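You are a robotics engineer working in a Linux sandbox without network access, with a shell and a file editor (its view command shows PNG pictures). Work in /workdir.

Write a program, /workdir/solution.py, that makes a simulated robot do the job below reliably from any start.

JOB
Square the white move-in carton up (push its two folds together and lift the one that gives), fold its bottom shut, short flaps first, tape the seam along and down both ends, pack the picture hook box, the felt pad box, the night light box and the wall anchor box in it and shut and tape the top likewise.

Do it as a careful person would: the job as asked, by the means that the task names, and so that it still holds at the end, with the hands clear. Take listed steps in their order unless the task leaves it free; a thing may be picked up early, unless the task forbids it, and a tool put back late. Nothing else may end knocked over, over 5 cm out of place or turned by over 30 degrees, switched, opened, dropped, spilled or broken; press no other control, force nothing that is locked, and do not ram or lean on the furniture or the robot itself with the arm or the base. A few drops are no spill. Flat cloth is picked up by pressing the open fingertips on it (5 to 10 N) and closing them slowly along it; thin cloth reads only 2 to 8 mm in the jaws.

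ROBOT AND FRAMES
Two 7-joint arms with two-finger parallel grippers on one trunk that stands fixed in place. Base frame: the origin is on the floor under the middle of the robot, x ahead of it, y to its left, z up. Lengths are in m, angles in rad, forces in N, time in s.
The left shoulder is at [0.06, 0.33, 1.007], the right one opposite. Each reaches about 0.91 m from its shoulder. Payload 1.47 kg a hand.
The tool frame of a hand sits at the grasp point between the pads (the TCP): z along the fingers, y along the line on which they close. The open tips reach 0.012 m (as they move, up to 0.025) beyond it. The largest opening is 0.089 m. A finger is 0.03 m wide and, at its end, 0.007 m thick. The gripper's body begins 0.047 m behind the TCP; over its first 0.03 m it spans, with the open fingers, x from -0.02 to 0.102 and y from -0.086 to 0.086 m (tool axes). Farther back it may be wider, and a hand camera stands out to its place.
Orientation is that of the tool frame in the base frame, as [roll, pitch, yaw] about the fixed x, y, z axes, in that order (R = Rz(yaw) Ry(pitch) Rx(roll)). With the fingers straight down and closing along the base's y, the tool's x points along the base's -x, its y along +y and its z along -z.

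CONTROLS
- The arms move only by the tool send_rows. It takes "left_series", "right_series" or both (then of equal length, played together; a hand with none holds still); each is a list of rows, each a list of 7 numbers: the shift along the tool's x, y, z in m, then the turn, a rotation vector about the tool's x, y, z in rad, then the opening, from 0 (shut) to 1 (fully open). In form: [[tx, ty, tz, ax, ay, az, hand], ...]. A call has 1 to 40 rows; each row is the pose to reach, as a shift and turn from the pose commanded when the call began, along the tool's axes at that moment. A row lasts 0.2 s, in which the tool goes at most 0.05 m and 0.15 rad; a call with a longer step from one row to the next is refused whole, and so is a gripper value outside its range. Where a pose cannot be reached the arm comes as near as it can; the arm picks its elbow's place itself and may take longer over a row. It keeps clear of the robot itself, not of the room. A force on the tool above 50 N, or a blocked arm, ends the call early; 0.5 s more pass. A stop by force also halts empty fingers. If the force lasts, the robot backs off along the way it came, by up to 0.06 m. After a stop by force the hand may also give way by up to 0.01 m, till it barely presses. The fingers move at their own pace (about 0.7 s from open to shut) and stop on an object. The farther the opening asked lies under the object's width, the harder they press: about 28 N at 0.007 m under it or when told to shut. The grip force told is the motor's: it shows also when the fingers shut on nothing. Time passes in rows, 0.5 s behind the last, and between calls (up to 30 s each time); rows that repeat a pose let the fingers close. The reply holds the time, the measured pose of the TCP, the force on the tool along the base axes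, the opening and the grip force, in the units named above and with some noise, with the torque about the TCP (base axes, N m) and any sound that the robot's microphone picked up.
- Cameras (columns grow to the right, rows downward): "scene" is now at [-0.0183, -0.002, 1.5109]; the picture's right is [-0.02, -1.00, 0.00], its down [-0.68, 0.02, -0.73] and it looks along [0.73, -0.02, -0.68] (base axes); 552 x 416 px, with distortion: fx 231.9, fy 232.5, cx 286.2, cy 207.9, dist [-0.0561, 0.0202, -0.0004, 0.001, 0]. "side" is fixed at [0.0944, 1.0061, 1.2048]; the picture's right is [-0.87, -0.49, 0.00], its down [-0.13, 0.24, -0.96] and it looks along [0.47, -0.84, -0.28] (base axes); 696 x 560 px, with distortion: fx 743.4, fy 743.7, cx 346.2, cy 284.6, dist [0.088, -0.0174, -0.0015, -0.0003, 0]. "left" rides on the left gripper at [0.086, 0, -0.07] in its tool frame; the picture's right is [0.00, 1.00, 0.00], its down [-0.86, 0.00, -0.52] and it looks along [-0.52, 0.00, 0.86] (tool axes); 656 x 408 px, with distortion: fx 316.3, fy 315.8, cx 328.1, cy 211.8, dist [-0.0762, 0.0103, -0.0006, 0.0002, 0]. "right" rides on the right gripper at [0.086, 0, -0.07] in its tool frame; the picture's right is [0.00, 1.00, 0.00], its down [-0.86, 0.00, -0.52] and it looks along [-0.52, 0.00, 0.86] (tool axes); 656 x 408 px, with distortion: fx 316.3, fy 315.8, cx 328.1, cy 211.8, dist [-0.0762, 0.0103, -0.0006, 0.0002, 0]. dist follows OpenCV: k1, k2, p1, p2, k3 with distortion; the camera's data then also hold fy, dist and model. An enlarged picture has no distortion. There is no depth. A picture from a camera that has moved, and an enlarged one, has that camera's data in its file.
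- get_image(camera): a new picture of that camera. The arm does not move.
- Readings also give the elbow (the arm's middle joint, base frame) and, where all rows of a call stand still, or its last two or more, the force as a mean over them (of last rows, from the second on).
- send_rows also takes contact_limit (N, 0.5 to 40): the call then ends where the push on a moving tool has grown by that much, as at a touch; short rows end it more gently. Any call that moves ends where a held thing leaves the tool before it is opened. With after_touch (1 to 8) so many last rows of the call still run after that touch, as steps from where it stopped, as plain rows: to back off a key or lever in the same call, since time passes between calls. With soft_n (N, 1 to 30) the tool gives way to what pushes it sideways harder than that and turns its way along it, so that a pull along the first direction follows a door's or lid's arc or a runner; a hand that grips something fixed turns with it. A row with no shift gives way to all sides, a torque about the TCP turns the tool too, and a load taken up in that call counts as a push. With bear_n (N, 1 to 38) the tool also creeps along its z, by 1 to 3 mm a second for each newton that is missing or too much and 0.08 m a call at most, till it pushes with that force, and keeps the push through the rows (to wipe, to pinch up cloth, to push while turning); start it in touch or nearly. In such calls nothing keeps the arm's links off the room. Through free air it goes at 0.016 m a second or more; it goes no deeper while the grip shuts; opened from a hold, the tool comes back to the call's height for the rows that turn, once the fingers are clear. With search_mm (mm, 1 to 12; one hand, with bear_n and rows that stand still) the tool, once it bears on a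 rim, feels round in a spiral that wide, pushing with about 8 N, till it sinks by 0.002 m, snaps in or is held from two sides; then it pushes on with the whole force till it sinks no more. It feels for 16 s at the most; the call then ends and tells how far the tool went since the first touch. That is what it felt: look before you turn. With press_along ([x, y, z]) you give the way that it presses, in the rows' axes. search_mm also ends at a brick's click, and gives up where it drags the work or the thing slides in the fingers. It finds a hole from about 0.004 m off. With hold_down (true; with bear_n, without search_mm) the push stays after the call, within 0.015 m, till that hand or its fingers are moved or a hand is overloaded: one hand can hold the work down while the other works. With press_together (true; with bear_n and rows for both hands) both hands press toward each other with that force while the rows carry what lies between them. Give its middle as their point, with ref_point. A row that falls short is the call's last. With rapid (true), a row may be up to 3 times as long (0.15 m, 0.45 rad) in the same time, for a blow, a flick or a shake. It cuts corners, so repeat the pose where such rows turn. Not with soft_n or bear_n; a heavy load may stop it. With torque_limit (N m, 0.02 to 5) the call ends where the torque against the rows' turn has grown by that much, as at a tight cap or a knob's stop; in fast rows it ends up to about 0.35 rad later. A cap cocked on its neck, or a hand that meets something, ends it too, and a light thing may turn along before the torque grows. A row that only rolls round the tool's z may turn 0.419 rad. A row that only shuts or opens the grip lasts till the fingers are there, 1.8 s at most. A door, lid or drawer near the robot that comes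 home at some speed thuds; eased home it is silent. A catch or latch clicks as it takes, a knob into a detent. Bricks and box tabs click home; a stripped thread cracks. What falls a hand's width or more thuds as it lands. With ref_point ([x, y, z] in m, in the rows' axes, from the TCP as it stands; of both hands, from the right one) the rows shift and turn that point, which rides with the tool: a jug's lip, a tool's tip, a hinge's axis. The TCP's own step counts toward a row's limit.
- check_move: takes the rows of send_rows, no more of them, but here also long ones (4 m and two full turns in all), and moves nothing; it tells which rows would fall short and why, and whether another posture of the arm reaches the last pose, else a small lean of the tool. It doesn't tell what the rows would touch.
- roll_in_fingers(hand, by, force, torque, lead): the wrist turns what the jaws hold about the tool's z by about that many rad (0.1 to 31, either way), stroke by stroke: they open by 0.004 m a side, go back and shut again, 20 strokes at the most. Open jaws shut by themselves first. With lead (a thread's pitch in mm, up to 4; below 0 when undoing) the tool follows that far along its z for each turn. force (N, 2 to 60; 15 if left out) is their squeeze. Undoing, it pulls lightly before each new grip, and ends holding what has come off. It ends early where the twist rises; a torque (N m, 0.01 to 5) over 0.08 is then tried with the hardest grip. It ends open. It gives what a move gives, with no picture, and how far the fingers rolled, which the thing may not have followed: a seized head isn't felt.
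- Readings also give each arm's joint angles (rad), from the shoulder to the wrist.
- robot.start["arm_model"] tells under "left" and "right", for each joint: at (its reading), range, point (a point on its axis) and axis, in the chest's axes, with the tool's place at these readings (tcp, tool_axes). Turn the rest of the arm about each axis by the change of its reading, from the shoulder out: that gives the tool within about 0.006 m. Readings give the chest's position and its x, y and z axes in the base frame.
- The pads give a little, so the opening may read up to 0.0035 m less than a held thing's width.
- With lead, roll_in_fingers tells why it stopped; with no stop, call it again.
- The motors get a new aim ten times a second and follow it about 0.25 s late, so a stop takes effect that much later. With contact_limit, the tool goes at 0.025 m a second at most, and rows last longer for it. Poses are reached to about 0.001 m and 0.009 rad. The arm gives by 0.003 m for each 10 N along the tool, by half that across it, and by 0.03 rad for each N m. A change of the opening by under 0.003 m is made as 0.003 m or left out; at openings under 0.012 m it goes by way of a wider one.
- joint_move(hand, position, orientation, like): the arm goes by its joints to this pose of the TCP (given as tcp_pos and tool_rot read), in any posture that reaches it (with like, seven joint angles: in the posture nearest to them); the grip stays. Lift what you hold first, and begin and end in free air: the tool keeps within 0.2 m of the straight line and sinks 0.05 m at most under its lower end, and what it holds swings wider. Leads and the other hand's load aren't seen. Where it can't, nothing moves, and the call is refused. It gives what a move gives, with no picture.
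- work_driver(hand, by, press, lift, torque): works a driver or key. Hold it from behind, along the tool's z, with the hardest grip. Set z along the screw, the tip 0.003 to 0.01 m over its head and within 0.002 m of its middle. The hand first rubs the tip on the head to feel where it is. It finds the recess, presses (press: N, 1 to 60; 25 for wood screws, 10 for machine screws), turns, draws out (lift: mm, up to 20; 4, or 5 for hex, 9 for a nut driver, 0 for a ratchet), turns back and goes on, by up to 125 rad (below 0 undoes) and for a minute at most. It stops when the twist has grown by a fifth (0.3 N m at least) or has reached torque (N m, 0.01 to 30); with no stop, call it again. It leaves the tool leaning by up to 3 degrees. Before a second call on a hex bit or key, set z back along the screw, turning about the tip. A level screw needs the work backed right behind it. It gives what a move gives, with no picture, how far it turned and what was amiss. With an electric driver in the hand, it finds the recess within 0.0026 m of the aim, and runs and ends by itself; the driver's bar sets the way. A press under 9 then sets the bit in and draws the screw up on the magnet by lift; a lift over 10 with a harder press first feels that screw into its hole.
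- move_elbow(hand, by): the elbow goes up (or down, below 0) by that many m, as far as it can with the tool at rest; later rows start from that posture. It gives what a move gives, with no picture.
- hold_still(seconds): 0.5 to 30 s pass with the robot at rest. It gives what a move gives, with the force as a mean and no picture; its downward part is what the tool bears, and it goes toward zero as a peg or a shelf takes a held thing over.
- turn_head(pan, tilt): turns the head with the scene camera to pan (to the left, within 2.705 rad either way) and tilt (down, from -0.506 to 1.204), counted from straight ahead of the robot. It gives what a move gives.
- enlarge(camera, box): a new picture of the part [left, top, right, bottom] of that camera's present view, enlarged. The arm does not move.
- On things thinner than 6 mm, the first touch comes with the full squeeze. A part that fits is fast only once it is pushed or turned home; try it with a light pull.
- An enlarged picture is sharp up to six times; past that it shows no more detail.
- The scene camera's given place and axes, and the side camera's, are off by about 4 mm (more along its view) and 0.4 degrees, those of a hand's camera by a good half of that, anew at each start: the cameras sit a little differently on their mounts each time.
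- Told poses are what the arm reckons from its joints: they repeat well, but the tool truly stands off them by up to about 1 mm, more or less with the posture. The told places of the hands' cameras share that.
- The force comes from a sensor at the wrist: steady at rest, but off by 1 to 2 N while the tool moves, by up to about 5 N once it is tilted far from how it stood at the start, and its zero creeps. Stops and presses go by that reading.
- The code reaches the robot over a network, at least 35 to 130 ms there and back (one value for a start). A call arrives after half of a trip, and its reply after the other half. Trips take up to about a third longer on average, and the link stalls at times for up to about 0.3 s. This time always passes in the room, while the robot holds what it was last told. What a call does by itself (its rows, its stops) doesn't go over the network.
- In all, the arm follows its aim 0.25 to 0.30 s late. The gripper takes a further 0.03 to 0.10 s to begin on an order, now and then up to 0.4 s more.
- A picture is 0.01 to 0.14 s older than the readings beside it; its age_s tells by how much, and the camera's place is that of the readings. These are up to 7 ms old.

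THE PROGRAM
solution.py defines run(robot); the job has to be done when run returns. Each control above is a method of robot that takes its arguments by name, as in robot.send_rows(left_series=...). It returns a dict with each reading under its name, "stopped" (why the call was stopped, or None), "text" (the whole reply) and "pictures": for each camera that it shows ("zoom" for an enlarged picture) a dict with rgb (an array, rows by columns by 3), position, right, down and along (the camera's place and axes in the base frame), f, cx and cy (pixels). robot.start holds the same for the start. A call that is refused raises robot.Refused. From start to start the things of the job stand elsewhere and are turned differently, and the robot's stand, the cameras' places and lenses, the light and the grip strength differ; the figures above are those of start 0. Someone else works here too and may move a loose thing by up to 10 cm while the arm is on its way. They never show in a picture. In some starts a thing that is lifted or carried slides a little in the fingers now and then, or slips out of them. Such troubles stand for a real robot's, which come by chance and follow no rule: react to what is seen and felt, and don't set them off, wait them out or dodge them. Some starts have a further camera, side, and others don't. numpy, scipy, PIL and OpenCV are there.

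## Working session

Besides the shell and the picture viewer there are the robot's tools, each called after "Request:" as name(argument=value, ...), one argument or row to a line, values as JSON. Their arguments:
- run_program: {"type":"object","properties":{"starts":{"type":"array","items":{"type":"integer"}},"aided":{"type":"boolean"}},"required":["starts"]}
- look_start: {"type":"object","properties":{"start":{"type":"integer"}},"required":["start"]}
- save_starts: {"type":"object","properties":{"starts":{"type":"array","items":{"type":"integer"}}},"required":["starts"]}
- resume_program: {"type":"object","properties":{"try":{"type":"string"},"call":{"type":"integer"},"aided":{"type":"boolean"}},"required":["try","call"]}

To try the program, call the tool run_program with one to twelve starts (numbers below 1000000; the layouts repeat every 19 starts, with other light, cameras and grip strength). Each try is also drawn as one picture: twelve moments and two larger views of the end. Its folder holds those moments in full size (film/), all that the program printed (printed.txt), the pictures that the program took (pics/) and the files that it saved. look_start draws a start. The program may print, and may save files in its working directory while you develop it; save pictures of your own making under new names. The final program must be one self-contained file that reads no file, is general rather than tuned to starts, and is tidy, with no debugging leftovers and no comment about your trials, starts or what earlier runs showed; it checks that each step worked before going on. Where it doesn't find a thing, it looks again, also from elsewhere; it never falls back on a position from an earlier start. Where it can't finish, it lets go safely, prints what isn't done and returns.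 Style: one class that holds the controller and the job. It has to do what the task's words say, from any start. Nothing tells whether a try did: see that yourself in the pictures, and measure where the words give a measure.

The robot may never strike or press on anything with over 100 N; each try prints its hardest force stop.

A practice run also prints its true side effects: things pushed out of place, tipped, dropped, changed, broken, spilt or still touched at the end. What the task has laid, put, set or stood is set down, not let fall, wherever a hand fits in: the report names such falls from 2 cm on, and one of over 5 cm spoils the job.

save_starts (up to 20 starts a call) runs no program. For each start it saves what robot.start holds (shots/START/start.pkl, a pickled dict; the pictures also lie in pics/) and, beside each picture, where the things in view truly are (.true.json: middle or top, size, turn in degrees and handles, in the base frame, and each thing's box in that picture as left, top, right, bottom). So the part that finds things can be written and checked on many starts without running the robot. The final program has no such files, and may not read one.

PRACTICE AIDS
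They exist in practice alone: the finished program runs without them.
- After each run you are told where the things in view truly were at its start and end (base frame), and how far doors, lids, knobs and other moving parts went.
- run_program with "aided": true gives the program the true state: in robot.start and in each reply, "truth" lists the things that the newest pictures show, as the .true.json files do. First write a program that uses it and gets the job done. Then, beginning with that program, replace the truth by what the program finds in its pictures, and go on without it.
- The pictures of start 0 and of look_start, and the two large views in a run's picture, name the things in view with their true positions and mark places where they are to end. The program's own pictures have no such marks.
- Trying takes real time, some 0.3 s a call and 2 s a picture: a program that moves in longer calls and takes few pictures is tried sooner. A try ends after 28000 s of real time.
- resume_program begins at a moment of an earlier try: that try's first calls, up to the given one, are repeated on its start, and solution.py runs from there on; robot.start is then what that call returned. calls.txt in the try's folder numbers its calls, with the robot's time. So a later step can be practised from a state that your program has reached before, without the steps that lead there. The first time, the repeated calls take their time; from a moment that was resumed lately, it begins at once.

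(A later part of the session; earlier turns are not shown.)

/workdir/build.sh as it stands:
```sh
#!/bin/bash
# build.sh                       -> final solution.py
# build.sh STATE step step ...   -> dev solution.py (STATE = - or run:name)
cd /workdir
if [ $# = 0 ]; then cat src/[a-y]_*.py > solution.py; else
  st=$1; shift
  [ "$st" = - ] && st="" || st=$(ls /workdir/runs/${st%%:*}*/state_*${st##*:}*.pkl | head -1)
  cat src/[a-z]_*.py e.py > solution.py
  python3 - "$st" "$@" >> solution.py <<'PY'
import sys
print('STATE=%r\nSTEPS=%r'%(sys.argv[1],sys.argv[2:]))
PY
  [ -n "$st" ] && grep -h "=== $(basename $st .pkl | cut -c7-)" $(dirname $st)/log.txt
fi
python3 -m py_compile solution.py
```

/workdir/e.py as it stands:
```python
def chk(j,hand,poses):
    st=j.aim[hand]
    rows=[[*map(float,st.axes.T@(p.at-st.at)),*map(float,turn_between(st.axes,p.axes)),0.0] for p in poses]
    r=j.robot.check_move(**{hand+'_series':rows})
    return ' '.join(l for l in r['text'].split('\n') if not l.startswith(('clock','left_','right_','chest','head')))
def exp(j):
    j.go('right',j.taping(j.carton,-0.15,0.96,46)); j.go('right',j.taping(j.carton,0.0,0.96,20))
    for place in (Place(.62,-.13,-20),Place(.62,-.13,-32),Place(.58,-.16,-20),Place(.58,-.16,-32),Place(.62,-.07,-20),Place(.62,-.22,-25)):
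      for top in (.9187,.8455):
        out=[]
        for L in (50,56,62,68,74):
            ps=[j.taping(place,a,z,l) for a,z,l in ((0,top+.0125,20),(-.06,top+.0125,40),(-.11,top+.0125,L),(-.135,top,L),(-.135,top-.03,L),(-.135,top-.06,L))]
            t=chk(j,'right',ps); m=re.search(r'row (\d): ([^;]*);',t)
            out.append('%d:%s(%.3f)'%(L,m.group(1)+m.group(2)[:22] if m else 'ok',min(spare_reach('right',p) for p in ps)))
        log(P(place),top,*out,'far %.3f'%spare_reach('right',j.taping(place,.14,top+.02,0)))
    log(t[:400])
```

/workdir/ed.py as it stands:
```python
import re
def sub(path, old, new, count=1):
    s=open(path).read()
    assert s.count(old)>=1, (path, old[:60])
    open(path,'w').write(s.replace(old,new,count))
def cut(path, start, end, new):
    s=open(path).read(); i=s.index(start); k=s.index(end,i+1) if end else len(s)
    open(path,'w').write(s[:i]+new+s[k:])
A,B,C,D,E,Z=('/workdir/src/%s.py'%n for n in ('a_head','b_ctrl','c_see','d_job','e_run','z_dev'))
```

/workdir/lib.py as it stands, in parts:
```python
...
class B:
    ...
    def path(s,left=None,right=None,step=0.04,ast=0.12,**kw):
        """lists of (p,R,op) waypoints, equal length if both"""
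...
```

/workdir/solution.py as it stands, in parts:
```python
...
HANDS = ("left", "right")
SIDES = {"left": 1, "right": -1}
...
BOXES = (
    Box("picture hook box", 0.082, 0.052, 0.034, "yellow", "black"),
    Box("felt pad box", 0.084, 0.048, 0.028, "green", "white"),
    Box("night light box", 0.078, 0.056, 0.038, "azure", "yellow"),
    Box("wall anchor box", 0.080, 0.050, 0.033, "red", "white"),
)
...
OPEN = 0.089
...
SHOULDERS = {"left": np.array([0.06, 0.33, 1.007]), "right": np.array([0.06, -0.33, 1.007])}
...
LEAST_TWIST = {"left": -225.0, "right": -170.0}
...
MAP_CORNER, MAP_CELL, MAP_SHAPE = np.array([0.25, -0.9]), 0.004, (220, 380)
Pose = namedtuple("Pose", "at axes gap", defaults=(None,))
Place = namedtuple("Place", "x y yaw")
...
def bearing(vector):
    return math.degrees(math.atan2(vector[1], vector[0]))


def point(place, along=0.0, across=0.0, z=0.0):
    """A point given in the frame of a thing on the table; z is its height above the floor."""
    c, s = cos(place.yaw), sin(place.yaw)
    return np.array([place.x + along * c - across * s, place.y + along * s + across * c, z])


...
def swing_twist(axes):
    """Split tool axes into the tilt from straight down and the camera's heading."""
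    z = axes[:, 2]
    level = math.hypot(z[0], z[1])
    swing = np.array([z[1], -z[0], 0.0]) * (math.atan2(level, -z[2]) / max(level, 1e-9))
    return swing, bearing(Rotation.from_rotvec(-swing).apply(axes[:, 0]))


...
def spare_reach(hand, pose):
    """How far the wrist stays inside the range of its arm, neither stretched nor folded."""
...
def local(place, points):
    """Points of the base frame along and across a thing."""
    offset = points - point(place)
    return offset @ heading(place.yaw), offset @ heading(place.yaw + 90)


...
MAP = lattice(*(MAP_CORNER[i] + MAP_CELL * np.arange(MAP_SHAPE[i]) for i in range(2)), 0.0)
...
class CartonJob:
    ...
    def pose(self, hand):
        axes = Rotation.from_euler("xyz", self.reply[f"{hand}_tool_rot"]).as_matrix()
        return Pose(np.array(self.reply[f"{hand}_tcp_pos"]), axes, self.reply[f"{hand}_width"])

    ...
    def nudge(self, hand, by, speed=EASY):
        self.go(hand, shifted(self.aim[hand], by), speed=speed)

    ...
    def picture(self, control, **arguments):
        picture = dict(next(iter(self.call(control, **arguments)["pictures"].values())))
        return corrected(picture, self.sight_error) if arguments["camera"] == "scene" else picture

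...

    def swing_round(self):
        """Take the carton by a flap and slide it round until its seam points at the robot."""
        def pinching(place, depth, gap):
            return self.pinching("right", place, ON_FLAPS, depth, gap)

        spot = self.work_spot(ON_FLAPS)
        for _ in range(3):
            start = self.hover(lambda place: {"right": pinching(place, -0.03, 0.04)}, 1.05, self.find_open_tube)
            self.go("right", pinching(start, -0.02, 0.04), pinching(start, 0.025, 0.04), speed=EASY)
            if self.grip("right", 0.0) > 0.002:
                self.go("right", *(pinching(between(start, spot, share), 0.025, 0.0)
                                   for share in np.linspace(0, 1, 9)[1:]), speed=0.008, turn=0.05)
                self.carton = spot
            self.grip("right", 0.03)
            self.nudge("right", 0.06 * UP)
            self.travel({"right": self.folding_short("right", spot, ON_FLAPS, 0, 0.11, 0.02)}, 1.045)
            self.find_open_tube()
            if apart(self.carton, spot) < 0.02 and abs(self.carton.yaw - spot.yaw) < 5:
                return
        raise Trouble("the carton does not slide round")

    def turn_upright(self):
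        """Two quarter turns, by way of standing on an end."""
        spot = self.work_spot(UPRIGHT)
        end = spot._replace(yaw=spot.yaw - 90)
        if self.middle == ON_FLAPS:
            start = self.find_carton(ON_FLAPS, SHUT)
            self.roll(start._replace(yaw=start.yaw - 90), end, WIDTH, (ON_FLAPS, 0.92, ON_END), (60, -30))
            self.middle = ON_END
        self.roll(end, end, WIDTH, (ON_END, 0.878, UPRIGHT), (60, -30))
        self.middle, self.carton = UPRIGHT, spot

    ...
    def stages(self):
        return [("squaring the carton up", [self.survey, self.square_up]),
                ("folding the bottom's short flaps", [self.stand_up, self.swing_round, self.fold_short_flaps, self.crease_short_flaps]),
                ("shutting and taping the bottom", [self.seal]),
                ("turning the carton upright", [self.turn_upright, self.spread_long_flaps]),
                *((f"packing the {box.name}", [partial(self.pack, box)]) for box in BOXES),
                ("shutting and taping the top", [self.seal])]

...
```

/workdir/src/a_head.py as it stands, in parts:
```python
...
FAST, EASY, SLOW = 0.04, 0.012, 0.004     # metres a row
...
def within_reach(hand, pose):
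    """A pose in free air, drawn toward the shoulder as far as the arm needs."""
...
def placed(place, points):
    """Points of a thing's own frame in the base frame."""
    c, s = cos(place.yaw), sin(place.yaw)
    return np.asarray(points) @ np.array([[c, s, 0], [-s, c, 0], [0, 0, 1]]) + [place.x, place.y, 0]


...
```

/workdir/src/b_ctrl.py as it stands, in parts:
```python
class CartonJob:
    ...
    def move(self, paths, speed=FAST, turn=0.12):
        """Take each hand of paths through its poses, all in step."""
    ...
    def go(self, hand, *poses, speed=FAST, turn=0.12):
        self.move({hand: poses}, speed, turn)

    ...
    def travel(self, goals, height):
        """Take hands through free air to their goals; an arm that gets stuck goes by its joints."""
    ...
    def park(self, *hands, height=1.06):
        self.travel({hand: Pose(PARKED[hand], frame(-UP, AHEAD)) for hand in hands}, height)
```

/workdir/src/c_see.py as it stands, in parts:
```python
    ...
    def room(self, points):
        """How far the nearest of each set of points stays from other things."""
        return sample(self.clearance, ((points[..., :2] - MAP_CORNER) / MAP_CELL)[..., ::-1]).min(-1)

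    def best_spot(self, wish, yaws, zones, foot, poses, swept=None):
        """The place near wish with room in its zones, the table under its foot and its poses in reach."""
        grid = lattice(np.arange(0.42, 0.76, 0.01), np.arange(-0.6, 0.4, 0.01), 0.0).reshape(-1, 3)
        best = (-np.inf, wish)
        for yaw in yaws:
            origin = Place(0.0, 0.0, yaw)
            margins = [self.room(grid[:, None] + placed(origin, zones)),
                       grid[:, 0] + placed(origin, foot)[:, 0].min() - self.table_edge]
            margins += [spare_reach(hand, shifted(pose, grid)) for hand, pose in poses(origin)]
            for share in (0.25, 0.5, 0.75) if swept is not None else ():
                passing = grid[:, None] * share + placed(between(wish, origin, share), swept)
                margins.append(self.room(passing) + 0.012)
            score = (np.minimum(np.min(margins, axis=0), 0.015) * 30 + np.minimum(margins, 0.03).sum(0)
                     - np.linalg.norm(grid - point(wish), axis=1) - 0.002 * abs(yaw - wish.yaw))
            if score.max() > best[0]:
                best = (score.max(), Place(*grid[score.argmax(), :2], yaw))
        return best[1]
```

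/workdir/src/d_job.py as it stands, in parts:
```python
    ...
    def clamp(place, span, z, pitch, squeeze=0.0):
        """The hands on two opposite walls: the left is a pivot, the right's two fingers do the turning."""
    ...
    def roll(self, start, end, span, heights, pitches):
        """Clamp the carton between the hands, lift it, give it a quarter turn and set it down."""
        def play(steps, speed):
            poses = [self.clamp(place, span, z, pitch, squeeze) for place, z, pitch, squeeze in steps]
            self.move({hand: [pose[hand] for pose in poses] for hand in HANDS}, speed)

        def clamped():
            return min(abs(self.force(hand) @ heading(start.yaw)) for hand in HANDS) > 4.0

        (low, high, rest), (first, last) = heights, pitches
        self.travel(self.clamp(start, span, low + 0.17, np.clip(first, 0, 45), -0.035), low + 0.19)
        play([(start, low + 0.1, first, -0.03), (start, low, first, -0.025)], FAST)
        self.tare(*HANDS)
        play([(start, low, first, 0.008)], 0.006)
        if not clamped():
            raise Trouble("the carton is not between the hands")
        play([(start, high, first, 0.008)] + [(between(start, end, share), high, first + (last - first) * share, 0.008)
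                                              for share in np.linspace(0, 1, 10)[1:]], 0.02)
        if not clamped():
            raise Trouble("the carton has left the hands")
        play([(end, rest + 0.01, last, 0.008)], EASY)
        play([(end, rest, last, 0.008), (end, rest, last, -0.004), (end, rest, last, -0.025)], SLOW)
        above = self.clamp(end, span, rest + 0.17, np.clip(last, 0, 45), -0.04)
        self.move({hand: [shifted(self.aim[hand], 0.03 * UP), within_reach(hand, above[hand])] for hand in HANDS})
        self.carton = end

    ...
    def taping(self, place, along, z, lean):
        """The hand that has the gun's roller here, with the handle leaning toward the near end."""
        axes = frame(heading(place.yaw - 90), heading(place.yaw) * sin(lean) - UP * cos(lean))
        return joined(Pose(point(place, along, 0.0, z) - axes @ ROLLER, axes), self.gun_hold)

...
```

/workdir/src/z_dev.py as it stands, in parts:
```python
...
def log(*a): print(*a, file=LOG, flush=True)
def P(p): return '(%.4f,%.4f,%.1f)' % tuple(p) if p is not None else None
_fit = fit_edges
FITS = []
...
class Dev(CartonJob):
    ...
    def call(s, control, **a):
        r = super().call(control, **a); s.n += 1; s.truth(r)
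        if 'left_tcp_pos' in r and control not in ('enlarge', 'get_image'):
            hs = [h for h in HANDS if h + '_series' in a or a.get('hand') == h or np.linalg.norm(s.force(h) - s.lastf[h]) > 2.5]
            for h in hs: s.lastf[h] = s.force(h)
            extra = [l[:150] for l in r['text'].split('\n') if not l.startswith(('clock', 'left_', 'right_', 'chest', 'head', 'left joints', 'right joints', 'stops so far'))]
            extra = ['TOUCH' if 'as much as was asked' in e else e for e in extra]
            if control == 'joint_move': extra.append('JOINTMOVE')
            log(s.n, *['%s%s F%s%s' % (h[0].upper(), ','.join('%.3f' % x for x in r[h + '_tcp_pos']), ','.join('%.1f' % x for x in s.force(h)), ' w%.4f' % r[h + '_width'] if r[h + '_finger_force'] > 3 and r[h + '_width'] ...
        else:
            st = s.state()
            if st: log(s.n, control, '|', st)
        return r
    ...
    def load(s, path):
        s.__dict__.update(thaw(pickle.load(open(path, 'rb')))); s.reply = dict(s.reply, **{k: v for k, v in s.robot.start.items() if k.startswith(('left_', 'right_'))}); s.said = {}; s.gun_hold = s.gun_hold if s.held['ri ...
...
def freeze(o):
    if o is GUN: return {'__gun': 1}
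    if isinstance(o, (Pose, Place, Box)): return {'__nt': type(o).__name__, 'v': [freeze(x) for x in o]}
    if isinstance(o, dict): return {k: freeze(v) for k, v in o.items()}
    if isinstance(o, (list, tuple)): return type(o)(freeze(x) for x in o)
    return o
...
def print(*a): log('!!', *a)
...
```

Request:
run_program(
  starts=[5,11],
  aided=true,
)

```text
start 5: the program crashed; ended at 0 s after 0 calls; force stops 0; side effects: none; picture: runs/065_start5/film.png
truly, at the start (base frame, m): picture hook box middle [0.794, 0.209, 0.766], turned -127.0 degrees; white move-in carton inside top [0.591, -0.152, 0.818], turned -87.0 degrees; felt pad box middle [0.724, 0.117, 0.763], turned -127.0 degrees; night light box middle [0.874, 0.149, 0.768], turned -127.0 degrees; wall anchor box middle [0.804, 0.056, 0.765], turned -127.0 degrees; white move-in carton back bottom flap middle [0.554, -0.304, 0.751], turned to 0.0 degrees (shut 90.0, open 0.0); white move-in carton right bottom flap middle [0.559, -0.339, 0.744], turned to -0.0 degrees (shut 90.0, open 0.0); white move-in carton front bottom flap middle [0.547, -0.154, 0.742], turned to 0.0 degrees (shut 90.0, open 0.0); white move-in carton left bottom flap middle [0.549, -0.119, 0.748], turned to 0.0 degrees (shut 90.0, open 0.0); white move-in carton back wall middle [0.643, -0.3, 0.751], turned to 178.0 degrees (shut 90.0, open 0.0); white move-in carton right wall middle [0.644, -0.335, 0.744], turned to 2.0 degrees (shut 90.0, open 0.0); white move-in carton left wall middle [0.634, -0.115, 0.748], turned to 2.0 degrees (shut 90.0, open 0.0)
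truly, at the end (base frame, m): picture hook box middle [0.794, 0.209, 0.766], turned -127.0 degrees; white move-in carton inside top [0.591, -0.152, 0.818], turned -87.0 degrees; felt pad box middle [0.724, 0.117, 0.763], turned -127.0 degrees; night light box middle [0.874, 0.149, 0.768], turned -127.0 degrees; wall anchor box middle [0.804, 0.056, 0.765], turned -127.0 degrees; white move-in carton back bottom flap middle [0.554, -0.304, 0.751], turned to 0.0 degrees (shut 90.0, open 0.0); white move-in carton right bottom flap middle [0.559, -0.339, 0.744], turned to -0.0 degrees (shut 90.0, open 0.0); white move-in carton front bottom flap middle [0.547, -0.154, 0.742], turned to 0.0 degrees (shut 90.0, open 0.0); white move-in carton left bottom flap middle [0.549, -0.119, 0.748], turned to 0.0 degrees (shut 90.0, open 0.0); white move-in carton back wall middle [0.643, -0.3, 0.751], turned to 178.0 degrees (shut 90.0, open 0.0); white move-in carton right wall middle [0.644, -0.335, 0.744], turned to 2.0 degrees (shut 90.0, open 0.0); white move-in carton left wall middle [0.634, -0.115, 0.748], turned to 2.0 degrees (shut 90.0, open 0.0)
truly, parts that move: white move-in carton back bottom flap turns from 90 (shut) to 0 (open) degrees: 0 at the start, 0 to 0 on the way, 0 at the end; white move-in carton right bottom flap turns from 90 (shut) to 0 (open) degrees: -0 at the start, -0 to -0 on the way, -0 at the end; white move-in carton front bottom flap turns from 90 (shut) to 0 (open) degrees: 0 at the start, 0 to 0 on the way, 0 at the end; white move-in carton left bottom flap turns from 90 (shut) to 0 (open) degrees: 0 at the start, 0 to 0 on the way, 0 at the end; white move-in carton back wall turns from 90 (shut) to 0 (open) degrees: 178 at the start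, 178 to 178 on the way, 178 at the end; white move-in carton right wall turns from 90 (shut) to 0 (open) degrees: 2 at the start, 2 to 2 on the way, 2 at the end; white move-in carton left wall turns from 90 (shut) to 0 (open) degrees: 2 at the start, 2 to 2 on the way, 2 at the end
Traceback (most recent call last):
  File "solution.py", line 1634, in run
    j.save('s%02d' % i); step() if once else j.attempt(step)
    ~~~~~~^^^^^^^^^^^^^
  File "solution.py", line 1605, in save
    pickle.dump(json.loads('{}') or freeze(d), open('state_%s.pkl' % name, 'wb')); log('=== %s call %d t=%.0f carton %s' % (name, s.n, s.reply['clock'], P(s.carton)), *[h[0].upper() + ','.join('%.1f' % q for q in s.reply[h + '_joint angles']) for h in HANDS])
                                                                                   ~~~^^^^^^^^^^^^^^^^^^^^^^^^^^^^^^^^^^^^^^^^^^^^^^^^^^^^^^^^^^^^^^^^^^^^^^^^^^^^^^^^^^^^^^^^^^^^^^^^^^^^^^^^^^^^^^^^^^^^^^^^^^^^^^^^^^^^^^^^^^^^^^^^^^^^^^^^^^^^^^^^^^^^^^^^^^^^^
  File "solution.py", line 1544, in log
    def log(*a): print(*a, file=LOG, flush=True)
                 ~~~~~^^^^^^^^^^^^^^^^^^^^^^^^^^
TypeError: print() got an unexpected keyword argument 'file'

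During handling of the above exception, another exception occurred:

Traceback (most recent call last):
  File "solution.py", line 1637, in run
    log(*[l.strip()[-70:] for l in traceback.format_exc().split('\n')[1:] if 'File' in l][2:], traceback.format_exc().split('\n')[-2]); j.save('fail')
    ~~~^^^^^^^^^^^^^^^^^^^^^^^^^^^^^^^^^^^^^^^^^^^^^^^^^^^^^^^^^^^^^^^^^^^^^^^^^^^^^^^^^^^^^^^^^^^^^^^^^^^^^^^^^^^^^^^^^^^^^^^^^^^^^^^
  File "solution.py", line 1544, in log
    def log(*a): print(*a, file=LOG, flush=True)
                 ~~~~~^^^^^^^^^^^^^^^^^^^^^^^^^^
TypeError: print() got an unexpected keyword argument 'file'

start 11: the program crashed; ended at 0 s after 0 calls; force stops 0; side effects: none; picture: runs/065_start11/film.png
truly, at the start (base frame, m): white move-in carton middle [0.59, -0.28, 0.742], turned -90.0 degrees; picture hook box middle [0.538, 0.032, 0.766], turned -79.0 degrees; white move-in carton inside top [0.545, -0.28, 0.818], turned -90.0 degrees; felt pad box middle [0.559, -0.082, 0.763], turned -79.0 degrees; night light box middle [0.636, 0.05, 0.768], turned -79.0 degrees; wall anchor box middle [0.657, -0.064, 0.765], turned -79.0 degrees; white move-in carton front bottom flap middle [0.501, -0.28, 0.742], turned to 0.0 degrees (shut 90.0, open 0.0); white move-in carton left bottom flap middle [0.505, -0.245, 0.748], turned to 0.0 degrees (shut 90.0, open 0.0); white move-in carton back bottom flap middle [0.501, -0.43, 0.751], turned to 0.0 degrees (shut 90.0, open 0.0); white move-in carton left wall middle [0.59, -0.245, 0.748], turned to 2.0 degrees (shut 90.0, open 0.0); white move-in carton right bottom flap middle [0.505, -0.465, 0.744], turned to -0.0 degrees (shut 90.0, open 0.0); spares board middle [0.598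, -0.016, 0.744], turned -79.0 degrees; white move-in carton back wall middle [0.59, -0.43, 0.751], turned to 178.0 degrees (shut 90.0, open 0.0); white move-in carton left top flap middle [0.675, -0.245, 0.748], turned to 0.0 degrees (shut 90.0, open 0.0); white move-in carton front top flap middle [0.679, -0.28, 0.742], turned to 0.0 degrees (shut 90.0, open 0.0); white move-in carton back top flap middle [0.679, -0.43, 0.751], turned to 0.0 degrees (shut 90.0, open 0.0)
truly, at the end (base frame, m): white move-in carton middle [0.59, -0.28, 0.742], turned -90.0 degrees; picture hook box middle [0.538, 0.032, 0.766], turned -79.0 degrees; white move-in carton inside top [0.545, -0.28, 0.818], turned -90.0 degrees; felt pad box middle [0.559, -0.082, 0.763], turned -79.0 degrees; night light box middle [0.636, 0.05, 0.768], turned -79.0 degrees; wall anchor box middle [0.657, -0.064, 0.765], turned -79.0 degrees; white move-in carton front bottom flap middle [0.501, -0.28, 0.742], turned to 0.0 degrees (shut 90.0, open 0.0); white move-in carton left bottom flap middle [0.505, -0.245, 0.748], turned to 0.0 degrees (shut 90.0, open 0.0); white move-in carton back bottom flap middle [0.501, -0.43, 0.751], turned to 0.0 degrees (shut 90.0, open 0.0); white move-in carton left wall middle [0.59, -0.245, 0.748], turned to 2.0 degrees (shut 90.0, open 0.0); white move-in carton right bottom flap middle [0.505, -0.465, 0.744], turned to -0.0 degrees (shut 90.0, open 0.0); spares board middle [0.598, -0.016, 0.744], turned -79.0 degrees; white move-in carton back wall middle [0.59, -0.43, 0.751], turned to 178.0 degrees (shut 90.0, open 0.0); white move-in carton left top flap middle [0.675, -0.245, 0.748], turned to 0.0 degrees (shut 90.0, open 0.0); white move-in carton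 front top flap middle [0.679, -0.28, 0.742], turned to 0.0 degrees (shut 90.0, open 0.0); white move-in carton back top flap middle [0.679, -0.43, 0.751], turned to 0.0 degrees (shut 90.0, open 0.0)
truly, parts that move: white move-in carton front bottom flap turns from 90 (shut) to 0 (open) degrees: 0 at the start, 0 to 0 on the way, 0 at the end; white move-in carton left bottom flap turns from 90 (shut) to 0 (open) degrees: 0 at the start, 0 to 0 on the way, 0 at the end; white move-in carton back bottom flap turns from 90 (shut) to 0 (open) degrees: 0 at the start, 0 to 0 on the way, 0 at the end; white move-in carton left wall turns from 90 (shut) to 0 (open) degrees: 2 at the start, 2 to 2 on the way, 2 at the end; white move-in carton right bottom flap turns from 90 (shut) to 0 (open) degrees: -0 at the start, -0 to -0 on the way, -0 at the end; white move-in carton back wall turns from 90 (shut) to 0 (open) degrees: 178 at the start, 178 to 178 on the way, 178 at the end; white move-in carton left top flap turns from 90 (shut) to 0 (open) degrees: 0 at the start, 0 to 0 on the way, 0 at the end; white move-in carton front top flap turns from 90 (shut) to 0 (open) degrees: 0 at the start, 0 to 0 on the way, 0 at the end
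Traceback (most recent call last):
  File "solution.py", line 1634, in run
    j.save('s%02d' % i); step() if once else j.attempt(step)
    ~~~~~~^^^^^^^^^^^^^
  File "solution.py", line 1605, in save
    pickle.dump(json.loads('{}') or freeze(d), open('state_%s.pkl' % name, 'wb')); log('=== %s call %d t=%.0f carton %s' % (name, s.n, s.reply['clock'], P(s.carton)), *[h[0].upper() + ','.join('%.1f' % q for q in s.reply[h + '_joint angles']) for h in HANDS])
                                                                                   ~~~^^^^^^^^^^^^^^^^^^^^^^^^^^^^^^^^^^^^^^^^^^^^^^^^^^^^^^^^^^^^^^^^^^^^^^^^^^^^^^^^^^^^^^^^^^^^^^^^^^^^^^^^^^^^^^^^^^^^^^^^^^^^^^^^^^^^^^^^^^^^^^^^^^^^^^^^^^^^^^^^^^^^^^^^^^^^^
  File "solution.py", line 1544, in log
    def log(*a): print(*a, file=LOG, flush=True)
                 ~~~~~^^^^^^^^^^^^^^^^^^^^^^^^^^
TypeError: print() got an unexpected keyword argument 'file'

During handling of the above exception, another exception occurred:

Traceback (most recent call last):
  File "solution.py", line 1637, in run
    log(*[l.strip()[-70:] for l in traceback.format_exc().split('\n')[1:] if 'File' in l][2:], traceback.format_exc().split('\n')[-2]); j.save('fail')
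    ~~~^^^^^^^^^^^^^^^^^^^^^^^^^^^^^^^^^^^^^^^^^^^^^^^^^^^^^^^^^^^^^^^^^^^^^^^^^^^^^^^^^^^^^^^^^^^^^^^^^^^^^^^^^^^^^^^^^^^^^^^^^^^^^^^
  File "solution.py", line 1544, in log
    def log(*a): print(*a, file=LOG, flush=True)
                 ~~~~~^^^^^^^^^^^^^^^^^^^^^^^^^^
TypeError: print() got an unexpected keyword argument 'file'
```

```bash
cd /workdir; sed -i "s/^def log(\*a): print(\*a, file=LOG, flush=True)/def log(*a): LOG.write(' '.join(map(str, a)) + '\\\\n'); LOG.flush()/" src/z_dev.py; grep -n "^def log" src/z_dev.py
cat > dry.py <<'E'
# dry run of the dev solution.py on a kinematic fake robot: python3 dry.py [starts]
import os,sys,pickle,json,glob,inspect,tempfile
os.chdir(tempfile.mkdtemp()); G={}
exec(compile(open('/workdir/solution.py').read(),'solution.py','exec'),G); globals().update({k:v for k,v in G.items() if k!='print'})
def truth(n):
    T={}
    for f in glob.glob('/workdir/shots/%d/pics/*.true.json'%n):
        d=json.load(open(f)); d=d if isinstance(d,list) else d.get('things',d)
        for t in d: T[t['name']]=t
    return T
class Fake:
    class Refused(Exception): pass
    def __init__(s,n):
        s.start=pickle.load(open('/workdir/shots/%d/start.pkl'%n,'rb')); s.r=dict(s.start); s.worst={}; s.calls=0
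    def rep(s,**k): s.calls+=1; return dict(s.r,text='heard rip snap',stopped=None,**k)
    def send_rows(s,**a):
        for h in HANDS:
            rows=a.get(h+'_series')
            if not rows: continue
            assert len(rows)<=40
            at=np.array(s.r[h+'_tcp_pos']); R=Rotation.from_euler('xyz',s.r[h+'_tool_rot']); last=np.zeros(6)
            for r in rows:
                assert np.linalg.norm(r[:3]-last[:3])<=.0501; last=np.array(r[:6])
                p=Pose(at+R.apply(r[:3]),(R*Rotation.from_rotvec(r[3:6])).as_matrix()); sp=float(spare_reach(h,p))
                if sp<0:
                    key=next(f.function for f in inspect.stack()[1:] if f.function not in('call','send','move','go','nudge','travel','play','roll','hover','touch'))+'.'+h[0]; s.worst[key]=min(s.worst.get(key,1),round(sp,3))
            s.r[h+'_tcp_pos']=p.at; s.r[h+'_tool_rot']=Rotation.from_matrix(p.axes).as_euler('xyz'); s.r[h+'_finger_force']=20
            s.r[h+'_width']=r[6]*OPEN+.005 if r[6]>0.01 else 0.023
            tw=swing_twist(p.axes)[1]; tw=LEAST_TWIST[h]+(tw-LEAST_TWIST[h])%360
            s.r[h+'_joint angles']=[0]*6+[SIDES[h]*math.radians(tw-bearing(p.at-SHOULDERS[h]))]
        return s.rep()
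    def hold_still(s,**a): return s.rep()
    turn_head=hold_still
    def get_image(s,camera,**a): return s.rep(pictures={camera:s.start['pictures'][camera]})
    enlarge=get_image
def play(n):
    T=truth(n); rob=Fake(n); G['fit_edges']=lambda p,e,g,*a:(g,0.9)
    def tp(name): t=T[name]; return Place(*t['centre'][:2],t['yaw'])
    class J(G['Dev']):
        def force(s,h): return np.array([5.,5,-5])
        def press(s,*a,**k): return True
        def touch(s,h,by,newtons=2.0): s.nudge(h,by*(1 if newtons==4 else .5)); return newtons!=4
        def find_flat(s): return FL
        def find_gun(s): return GU
        def find_box(s,box): return s.aside.get(box) or tp(box.name)
        def put_aside(s,h):
            b=s.held[h]; super().put_aside(h); s.aside[b]=s.lastspot; rob.worst['aside '+b.name[:4]+h[0]]=tuple(np.round(s.lastspot,2).tolist())
        def best_spot(s,*a): s.lastspot=super().best_spot(*a); return s.lastspot
        def find_tube(s): s.k=getattr(s,'k',0)+1; return 2 if s.k==1 else 86
        def find_carton(s,m,*f,**k): s.flaps=f[0]; return s.carton
        def check_tape(s): pass
        def save(s,name): pass
        def map_table(s,flat=None):
            taken=np.zeros(MAP_SHAPE,np.uint8)
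            def put(pl,l,w): a,c=local(pl,MAP); taken[(abs(a)<l/2)&(abs(c)<w/2)]=1
            put(Place(*np.mean([T[b.name]['centre'][:2] for b in BOXES],0),T[BOXES[0].name]['yaw']),.2,.23); put(Place(*point(GU,-.035)[:2],GU.yaw),.31,.09)
            if flat: super().map_table(flat)
            put(Place(PLAC[n]+.2,-.2,0),.4,.45)
            if not flat: put(s.carton,.26,.3)
            s.clearance=MAP_CELL*(cv2.distanceTransform(1-taken,cv2.DIST_L2,5)-cv2.distanceTransform(taken,cv2.DIST_L2,5))
    FL,GU=LAY[n]; J.aside={}; j=J(rob)
    for _,steps in j.stages():
        for st in steps:
            st()
            if getattr(st,'__name__','') in('swing_round','turn_upright'): rob.worst[st.__name__[:2]]=tuple(np.round(j.carton,2).tolist())
    print(n,rob.calls,' '.join('%s=%s'%kv for kv in rob.worst.items()).replace(', ',','))
PLAC=dict(enumerate([.89,.8,.92,.88,.83,.92,.91,.85,.91,.9,.84,.84,.88,.85,.89,.91,.88,.85,.92]))
if not os.path.exists('/workdir/lay.pkl'):
    LAY={}
    GUNS=[(.78,-.60,0),(.67,-.6,0),(.76,-.58,0),(.72,-.66,0),(.7,-.58,-6),(.76,-.62,0),(.7,-.5,15),(.68,-.53,8),(.79,-.52,12),(.63,-.56,8),(.73,-.63,0),(.63,-.62,2),(.68,-.63,0),(.72,-.55,18),(.75,-.6,3),(.77,-.69,0),(.78,-.52,22),(.67,-.51,24),(.79,-.52,7)]
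    for n in range(19):
        T=truth(n); t=T['white move-in carton inside']; b=T['white move-in carton back wall'] if 'white move-in carton back wall' in T else None
        y=t['yaw']; pl=Place(*t['top'][:2],y); LAY[n]=(tuple([*point(pl,.075,.045)[:2],y]),GUNS[n])
    pickle.dump(LAY,open('/workdir/lay.pkl','wb'))
LAY={n:(Place(*a),Place(*b)) for n,(a,b) in pickle.load(open('/workdir/lay.pkl','rb')).items()}
for n in map(int,sys.argv[1:] or range(19)): play(n)
E
./build.sh - '0:!'; time python3 dry.py 2>&1 | tail -25
```

```text
7:def log(*a): LOG.write(' '.join(map(str, a)) + '\n'); LOG.flush()
0 315 sw=(0.62,-0.14,-22.0) turn_upright.l=-0.004 tu=(0.62,-0.12,-22.0)
1 320 sw=(0.57,-0.15,-30.0) tu=(0.56,-0.16,-30.0) pack.l=-0.01
2 319 sw=(0.59,-0.14,-26.0) tu=(0.59,-0.14,-22.0)
Traceback (most recent call last):
  File "/workdir/dry.py", line 76, in <module>
    for n in map(int,sys.argv[1:] or range(19)): play(n)
                                                 ~~~~^^^
  File "/workdir/dry.py", line 64, in play
    st()
    ~~^^
  File "solution.py", line 1029, in stand_up
    self.roll(lying, end, LENGTH, (TABLE + (WIDTH + CARD) / 2, 0.902, ON_FLAPS), (first, 30 - first))
    ~~~~~~~~~^^^^^^^^^^^^^^^^^^^^^^^^^^^^^^^^^^^^^^^^^^^^^^^^^^^^^^^^^^^^^^^^^^^^^^^^^^^^^^^^^^^^^^^^
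  File "solution.py", line 978, in roll
    raise Trouble("the carton is not between the hands")
Trouble: the carton is not between the hands
real	0m5.631s
user	0m5.641s
sys	0m0.331s
```

```bash
cd /workdir; sed -i 's/return np.array(\[5.,5,-5\])/return np.array([0.,9,-5])/' dry.py; time python3 dry.py 2>&1 | tail -25
```

```text
0 315 sw=(0.62,-0.14,-22.0) turn_upright.l=-0.004 tu=(0.62,-0.12,-22.0)
1 320 sw=(0.57,-0.15,-30.0) tu=(0.56,-0.16,-30.0) pack.l=-0.01
2 319 sw=(0.59,-0.14,-26.0) tu=(0.59,-0.14,-22.0)
3 329 sw=(0.6,-0.17,-26.0) turn_upright.l=-0.013 tu=(0.58,-0.18,-26.0) pack.l=-0.008 aside walll=(0.58,0.28,-20.0)
4 319 sw=(0.57,-0.15,-30.0) tu=(0.56,-0.16,-30.0)
5 343 sw=(0.64,-0.09,-22.0) turn_upright.l=-0.008 tu=(0.64,-0.09,-18.0) pack.l=-0.007 aside nighl=(0.62,0.26,-20.0) aside walll=(0.62,0.26,-20.0)
6 321 sw=(0.57,-0.15,-30.0) tu=(0.56,-0.16,-30.0)
7 321 sw=(0.57,-0.15,-30.0) tu=(0.56,-0.16,-30.0)
8 320 sw=(0.64,-0.09,-22.0) turn_upright.l=-0.008 tu=(0.63,-0.11,-18.0)
9 319 sw=(0.53,-0.32,-10.0) crease_short_flaps.l=-0.0 tu=(0.55,0.3,-22.0) spread_long_flaps.r=-0.043 pin_short_flaps.r=-0.042 grip.r=-0.042 fold_long_flaps.r=-0.013
10 316 sw=(0.59,-0.14,-26.0) tu=(0.58,-0.14,-22.0)
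11 333 sw=(0.51,-0.32,-10.0) tu=(0.54,0.22,-22.0) aside nighr=(0.53,-0.23,-20.0)
12 320 sw=(0.57,-0.15,-30.0) tu=(0.56,-0.16,-30.0)
13 323 sw=(0.58,-0.19,-30.0) turn_upright.l=-0.02 tu=(0.58,0.31,-30.0) spread_long_flaps.r=-0.066 pin_short_flaps.r=-0.055 grip.r=-0.055 fold_long_flaps.r=-0.036
14 326 sw=(0.54,-0.17,-34.0) turn_upright.l=-0.003 tu=(0.55,-0.18,-34.0)
15 331 sw=(0.62,-0.15,-22.0) turn_upright.l=-0.007 tu=(0.61,-0.15,-22.0) aside nighl=(0.6,0.32,-20.0)
16 316 sw=(0.65,-0.07,-22.0) turn_upright.l=-0.012 tu=(0.65,-0.07,-22.0)
17 320 sw=(0.57,-0.15,-30.0) tu=(0.56,-0.16,-30.0)
18 317 sw=(0.63,-0.16,-18.0) turn_upright.l=-0.002 tu=(0.62,-0.15,-18.0)
real	0m27.022s
user	0m27.264s
sys	0m1.040s
```

```bash
cd /workdir; python3 - <<'EOF'
from ed import *
sub('dry.py',"s.worst[key]=min(s.worst.get(key,1),round(sp,3))","s.worst[key]=min(s.worst.get(key,(1,)),(round(sp,3),round(float(p.at[2]),2)))")
sub(C,'np.arange(-0.6, 0.4, 0.01), 0.0).reshape(-1, 3)','wish.y + np.arange(-0.25, 0.25, 0.01), 0.0).reshape(-1, 3)')
sub('dry.py',"        def best_spot(s,*a): s.lastspot=super().best_spot(*a); return s.lastspot","""        def best_spot(s,*a):
            r=s.lastspot=super().best_spot(*a)
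            if os.environ.get('V'): print('   ',np.round(r,2),'room %.3f foot %.3f'%(s.room(placed(r,a[2])[None])[0],placed(r,a[3])[:,0].min()-s.table_edge),np.round([1000*spare_reach(h,p) for h,p in a[4](r)]).astype(int))
            return r""")
EOF
./build.sh - '0:!'; V=1 python3 dry.py 3 9 11 13 16 2>&1 | tail -40
```

```text
    [  0.61  -0.34 -78.  ] room 0.027 foot 0.056 [103  74 156 176 111 255]
    [  0.6   -0.17 -26.  ] room 0.012 foot 0.026 [ 22 129  94  68  15  10 150  92 158  92  94 102]
    [  0.58  -0.19 -85.  ] room 0.029 foot 0.034 [140  29 179]
    [  0.6   -0.17 -26.  ] room 0.012 foot 0.026 [ 22 129  94  68  15  10 150  92 158  92  94 102]
    [  0.58  -0.18 -26.  ] room 0.012 foot 0.006 [ 47 147 115 105  19  30 175  61  49  30   8]
    [  0.58   0.28 -20.  ] room 0.022 foot 0.028 [194 238]
3 329 sw=(0.6,-0.17,-26.0) turn_upright.l=(-0.013,0.98) tu=(0.58,-0.18,-26.0) pack.l=(-0.008,0.99) aside walll=(0.58,0.28,-20.0)
    [   0.51   -0.29 -102.  ] room 0.007 foot 0.030 [122 234 236 236 115  71]
    [  0.53  -0.32 -10.  ] room 0.075 foot 0.017 [ 52  17  65  21  12  44 110 142  49  10 153 159]
    [  0.53  -0.32 -80.  ] room 0.073 foot 0.027 [120  27 235]
    [  0.53  -0.32 -10.  ] room 0.075 foot 0.017 [ 52  17  65  21  12  44 110 142  49  10 153 159]
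    [  0.56  -0.2  -26.  ] room -0.004 foot 0.038 [ 55 144 119 119  -3  38 190  62  50  33  11]
9 321 sw=(0.53,-0.32,-10.0) crease_short_flaps.l=(-0.0,0.9) tu=(0.56,-0.2,-26.0) pack.l=(-0.012,0.99) lay_tape.r=(-0.026,1.0) bear.r=(-0.004,0.96) put_gun_back.r=(-0.006,1.06)
    [   0.48   -0.36 -102.  ] room 0.008 foot 0.016 [ 96 256 220 210  95  68]
    [  0.51  -0.32 -10.  ] room 0.055 foot 0.013 [ 67  25  77  38  13  59 128 157  57  20 171 178]
    [  0.51  -0.32 -80.  ] room 0.054 foot 0.023 [134  46 250]
    [  0.51  -0.32 -10.  ] room 0.055 foot 0.013 [ 67  25  77  38  13  59 128 157  57  20 171 178]
    [  0.49  -0.31 -10.  ] room 0.049 foot -0.007 [ 98  54 106  80  -5  85 159  31  21  12  -7]
11 321 sw=(0.51,-0.32,-10.0) tu=(0.49,-0.31,-10.0) lay_tape.r=(-0.007,0.92) bear.r=(-0.007,0.96)
    [  0.55  -0.3  -94.  ] room 0.016 foot 0.043 [117 210 236 242 115 129]
    [  0.58  -0.19 -30.  ] room 0.006 foot 0.017 [ 16 132  91 100   5   3 183  84 159  92 119 128]
    [  0.57  -0.22 -85.  ] room 0.030 foot 0.036 [134  33 194]
    [  0.58  -0.19 -30.  ] room 0.006 foot 0.017 [ 16 132  91 100   5   3 183  84 159  92 119 128]
    [  0.56  -0.21 -30.  ] room -0.001 foot -0.003 [ 35 141 105 134  -3  18 205  52  40  22  -1]
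13 320 sw=(0.58,-0.19,-30.0) turn_upright.l=(-0.02,0.98) tu=(0.56,-0.21,-30.0) lay_tape.r=(-0.016,1.02) put_gun_back.r=(-0.002,1.06)
    [  0.64  -0.15 -78.  ] room 0.059 foot 0.030 [178 100 121 125 175 244]
    [  0.65  -0.07 -22.  ] room 0.035 foot 0.021 [ 26 156 106  14 103  14  91  90 181 114  21  28]
    [   0.65   -0.07 -100.  ] room 0.079 foot 0.039 [56 40 76]
    [  0.65  -0.07 -22.  ] room 0.035 foot 0.021 [ 26 156 106  14 103  14  91  90 181 114  21  28]
    [  0.65  -0.07 -22.  ] room 0.035 foot 0.021 [ 37 168 118  32 117  20  97  71  58  39  15]
16 316 sw=(0.65,-0.07,-22.0) turn_upright.l=(-0.012,0.98) tu=(0.65,-0.07,-22.0)
```

```bash
cd /workdir; python3 - <<'EOF'
from ed import *
cut('e.py','def exp(j):',None,'''def exp(j):
    if j.carton.x<.6: return
    p0=Place(.62,-.14,-22)
    j.travel({'right':j.taping(p0,0.0,1.0,0)},1.05); j.go('right',j.taping(p0,0.0,0.97,20))
    for place in [Place(*p) for p in ((.56,-.16,-30),(.56,-.16,-22),(.59,-.14,-26),(.56,-.21,-30),(.58,-.19,-30),(.58,-.18,-26),(.6,-.2,-22),(.51,-.32,-10),(.53,-.32,-10),(.54,-.3,-18),(.56,-.26,-18),(.56,-.26,-10),(.56,-.1,-30),(.54,-.17,-34))]:
      for top in (.9187,.8455):
        out=[]
        for L in (52,58,63):
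            ps=[j.taping(place,a,z,l) for a,z,l in ((0,top+.0125,15),(-.075,top+.0125,L),(-.11,top+.0125,L),(-.131,top,L),(-.125,top-.03,L),(-.125,top-.066,L),(-.15,top-.066,50),(-.15,top+.04,40))]
            t=chk(j,'right',ps); m=re.search(r'row (\\d): ([^;]*);',t)
            out.append('%d:%s(%d)'%(L,m.group(1)+m.group(2)[:26] if m else 'ok',1000*(spare_reach('right',ps[int(m.group(1))-1]) if m else min(spare_reach('right',p) for p in ps))))
        log('CHK',*place,top,*out)
    j.park('right')
''')
sub(D,'play([(start, low + 0.1, first, -0.03), (start, low, first, -0.025)], FAST)','''self.move({hand: [within_reach(hand, pose)] for hand, pose in self.clamp(start, span, low + 0.1, first, -0.03).items()})
        play([(start, low, first, -0.025)], FAST)''')
EOF
./build.sh - '0:1!' 'exp(j)' '1:!'; sed -i 's/^    for _,steps in j.stages():/    for _,steps in j.stages():/' dry.py; python3 dry.py 5
```

```text
5 346 sw=(0.64,-0.09,-22.0) tu=(0.64,-0.09,-18.0) pack.l=(-0.007,0.99) aside nighl=(0.62,0.26,-20.0) aside walll=(0.62,0.26,-20.0)
```

Request:
run_program(
  starts=[5,7],
  aided=true,
)

```text
start 5: the program ran to its end; ended at 761 s after 455 calls; force stops 0; side effects: mk carton left top is still touched; mk carton right top is still touched; picture: runs/066_start5/film.png
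truly, at the start (base frame, m): picture hook box middle [0.794, 0.209, 0.766], turned -127.0 degrees; white move-in carton inside top [0.591, -0.152, 0.818], turned -87.0 degrees; felt pad box middle [0.724, 0.117, 0.763], turned -127.0 degrees; night light box middle [0.874, 0.149, 0.768], turned -127.0 degrees; wall anchor box middle [0.804, 0.056, 0.765], turned -127.0 degrees; white move-in carton back bottom flap middle [0.554, -0.304, 0.751], turned to 0.0 degrees (shut 90.0, open 0.0); white move-in carton right bottom flap middle [0.559, -0.339, 0.744], turned to -0.0 degrees (shut 90.0, open 0.0); white move-in carton front bottom flap middle [0.547, -0.154, 0.742], turned to 0.0 degrees (shut 90.0, open 0.0); white move-in carton left bottom flap middle [0.549, -0.119, 0.748], turned to 0.0 degrees (shut 90.0, open 0.0); white move-in carton back wall middle [0.643, -0.3, 0.751], turned to 178.0 degrees (shut 90.0, open 0.0); white move-in carton right wall middle [0.644, -0.335, 0.744], turned to 2.0 degrees (shut 90.0, open 0.0); white move-in carton left wall middle [0.634, -0.115, 0.748], turned to 2.0 degrees (shut 90.0, open 0.0)
truly, at the end (base frame, m): white move-in carton middle [0.596, -0.174, 0.792], turned 155.0 degrees; picture hook box middle [0.662, -0.145, 0.764], turned 67.0 degrees; white move-in carton inside top [0.628, -0.104, 0.748], turned 155.0 degrees; felt pad box middle [0.595, -0.114, 0.76], turned 65.0 degrees; night light box middle [0.669, -0.147, 0.8], turned 67.0 degrees; wall anchor box middle [0.598, -0.114, 0.79], turned 65.0 degrees; white move-in carton right top flap middle [0.558, -0.071, 0.828], turned to 107.1 degrees (shut 90.0, open 0.0); white move-in carton front top flap middle [0.581, -0.205, 0.859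], turned to -64.6 degrees (shut 90.0, open 0.0); white move-in carton right wall middle [0.524, -0.056, 0.792], turned to 88.3 degrees (shut 90.0, open 0.0); white move-in carton left top flap middle [0.693, -0.135, 0.83], turned to 104.4 degrees (shut 90.0, open 0.0); white move-in carton front bottom flap middle [0.611, -0.139, 0.742], turned to 90.2 degrees (shut 90.0, open 0.0); white move-in carton back top flap middle [0.663, -0.018, 0.878], turned to -24.9 degrees (shut 90.0, open 0.0); white move-in carton back wall middle [0.656, -0.032, 0.792], turned to 91.7 degrees (shut 90.0, open 0.0); white move-in carton right bottom flap middle [0.559, -0.071, 0.746], turned to 89.8 degrees (shut 90.0, open 0.0); white move-in carton left bottom flap middle [0.692, -0.135, 0.746], turned to 89.8 degrees (shut 90.0, open 0.0); white move-in carton left wall middle [0.727, -0.149, 0.792], turned to 88.3 degrees (shut 90.0, open 0.0)
truly, parts that move: white move-in carton back bottom flap turns from 90 (shut) to 0 (open) degrees: 0 at the start, -1.5 to 90.4 on the way, 90.2 at the end; white move-in carton right bottom flap turns from 90 (shut) to 0 (open) degrees: -0 at the start, -0 to 151.2 on the way, 89.8 at the end; white move-in carton front bottom flap turns from 90 (shut) to 0 (open) degrees: 0 at the start, -0.5 to 90.5 on the way, 90.2 at the end; white move-in carton left bottom flap turns from 90 (shut) to 0 (open) degrees: 0 at the start, 0 to 158 on the way, 89.8 at the end; white move-in carton back wall turns from 90 (shut) to 0 (open) degrees: 178 at the start, 47.5 to 178 on the way, 91.7 at the end; white move-in carton right wall turns from 90 (shut) to 0 (open) degrees: 2 at the start, 2 to 132.5 on the way, 88.3 at the end; white move-in carton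 left wall turns from 90 (shut) to 0 (open) degrees: 2 at the start, 2 to 132.5 on the way, 88.3 at the end; white move-in carton back top flap turns from 90 (shut) to 0 (open) degrees: 0 at the start, -58.6 to 1.4 on the way, -24.9 at the end

start 7: the program ran to its end; ended at 833 s after 501 calls; force stops 0; side effects: mk carton back top is still touched; mk gun is still touched; picture: runs/066_start7/film.png
truly, at the start (base frame, m): white move-in carton middle [0.632, -0.18, 0.742], turned -96.0 degrees; picture hook box middle [0.693, 0.198, 0.766], turned 173.0 degrees; white move-in carton inside top [0.588, -0.175, 0.818], turned -96.0 degrees; felt pad box middle [0.577, 0.211, 0.763], turned 173.0 degrees; night light box middle [0.681, 0.099, 0.768], turned 173.0 degrees; wall anchor box middle [0.566, 0.112, 0.765], turned 173.0 degrees; white move-in carton back bottom flap middle [0.529, -0.32, 0.751], turned to 0.0 degrees (shut 90.0, open 0.0); white move-in carton front bottom flap middle [0.544, -0.171, 0.742], turned to 0.0 degrees (shut 90.0, open 0.0); white move-in carton left bottom flap middle [0.551, -0.136, 0.748], turned to 0.0 degrees (shut 90.0, open 0.0); white move-in carton right bottom flap middle [0.53, -0.355, 0.744], turned to -0.0 degrees (shut 90.0, open 0.0); white move-in carton back wall middle [0.618, -0.329, 0.751], turned to 178.0 degrees (shut 90.0, open 0.0); white move-in carton left wall middle [0.636, -0.145, 0.748], turned to 2.0 degrees (shut 90.0, open 0.0); white move-in carton right wall middle [0.614, -0.364, 0.744], turned to 2.0 degrees (shut 90.0, open 0.0); spares board middle [0.629, 0.155, 0.744], turned 173.0 degrees; white move-in carton back top flap middle [0.706, -0.337,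 0.751], turned to 0.0 degrees (shut 90.0, open 0.0); white move-in carton front top flap middle [0.721, -0.188, 0.742], turned to 0.0 degrees (shut 90.0, open 0.0)
truly, at the end (base frame, m): white move-in carton middle [0.519, -0.233, 0.792], turned 147.0 degrees; picture hook box middle [0.59, -0.213, 0.764], turned 58.0 degrees; white move-in carton inside top [0.56, -0.168, 0.748], turned 147.0 degrees; felt pad box middle [0.53, -0.174, 0.76], turned 57.0 degrees; night light box middle [0.591, -0.214, 0.8], turned 58.0 degrees; wall anchor box middle [0.533, -0.176, 0.79], turned -123.0 degrees; white move-in carton back top flap middle [0.577, -0.133, 0.843], turned to 90.3 degrees (shut 90.0, open 0.0); red tape gun middle [0.425, -0.082, 0.969], turned -32.0 degrees; white move-in carton back wall middle [0.598, -0.101, 0.792], turned to 92.1 degrees (shut 90.0, open 0.0); white move-in carton right top flap middle [0.497, -0.126, 0.839], turned to 90.0 degrees (shut 90.0, open 0.0); white move-in carton front top flap middle [0.54, -0.201, 0.843], turned to 90.3 degrees (shut 90.0, open 0.0); white move-in carton left top flap middle [0.62, -0.208, 0.839], turned to 90.0 degrees (shut 90.0, open 0.0); white move-in carton back bottom flap middle [0.577, -0.133, 0.742], turned to 90.0 degrees (shut 90.0, open 0.0); white move-in carton right wall middle [0.464, -0.106, 0.792], turned to 87.9 degrees (shut 90.0, open 0.0); white move-in carton right bottom flap middle [0.497, -0.126, 0.745], turned to 89.7 degrees (shut 90.0, open 0.0); white move-in carton front bottom flap middle [0.54, -0.201, 0.742], turned to 90.0 degrees (shut 90.0, open 0.0)
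truly, parts that move: white move-in carton back bottom flap turns from 90 (shut) to 0 (open) degrees: 0 at the start, -1.5 to 90.4 on the way, 90 at the end; white move-in carton front bottom flap turns from 90 (shut) to 0 (open) degrees: 0 at the start, 0 to 90.5 on the way, 90 at the end; white move-in carton left bottom flap turns from 90 (shut) to 0 (open) degrees: 0 at the start, 0 to 158.1 on the way, 89.7 at the end; white move-in carton right bottom flap turns from 90 (shut) to 0 (open) degrees: -0 at the start, -0 to 149.8 on the way, 89.7 at the end; white move-in carton back wall turns from 90 (shut) to 0 (open) degrees: 178 at the start, 47.1 to 178 on the way, 92.1 at the end; white move-in carton left wall turns from 90 (shut) to 0 (open) degrees: 2 at the start, 2 to 132.9 on the way, 87.9 at the end; white move-in carton right wall turns from 90 (shut) to 0 (open) degrees: 2 at the start, 2 to 132.9 on the way, 87.9 at the end; white move-in carton back top flap turns from 90 (shut) to 0 (open) degrees: 0 at the start, -58.8 to 90.8 on the way, 90.3 at the end
```

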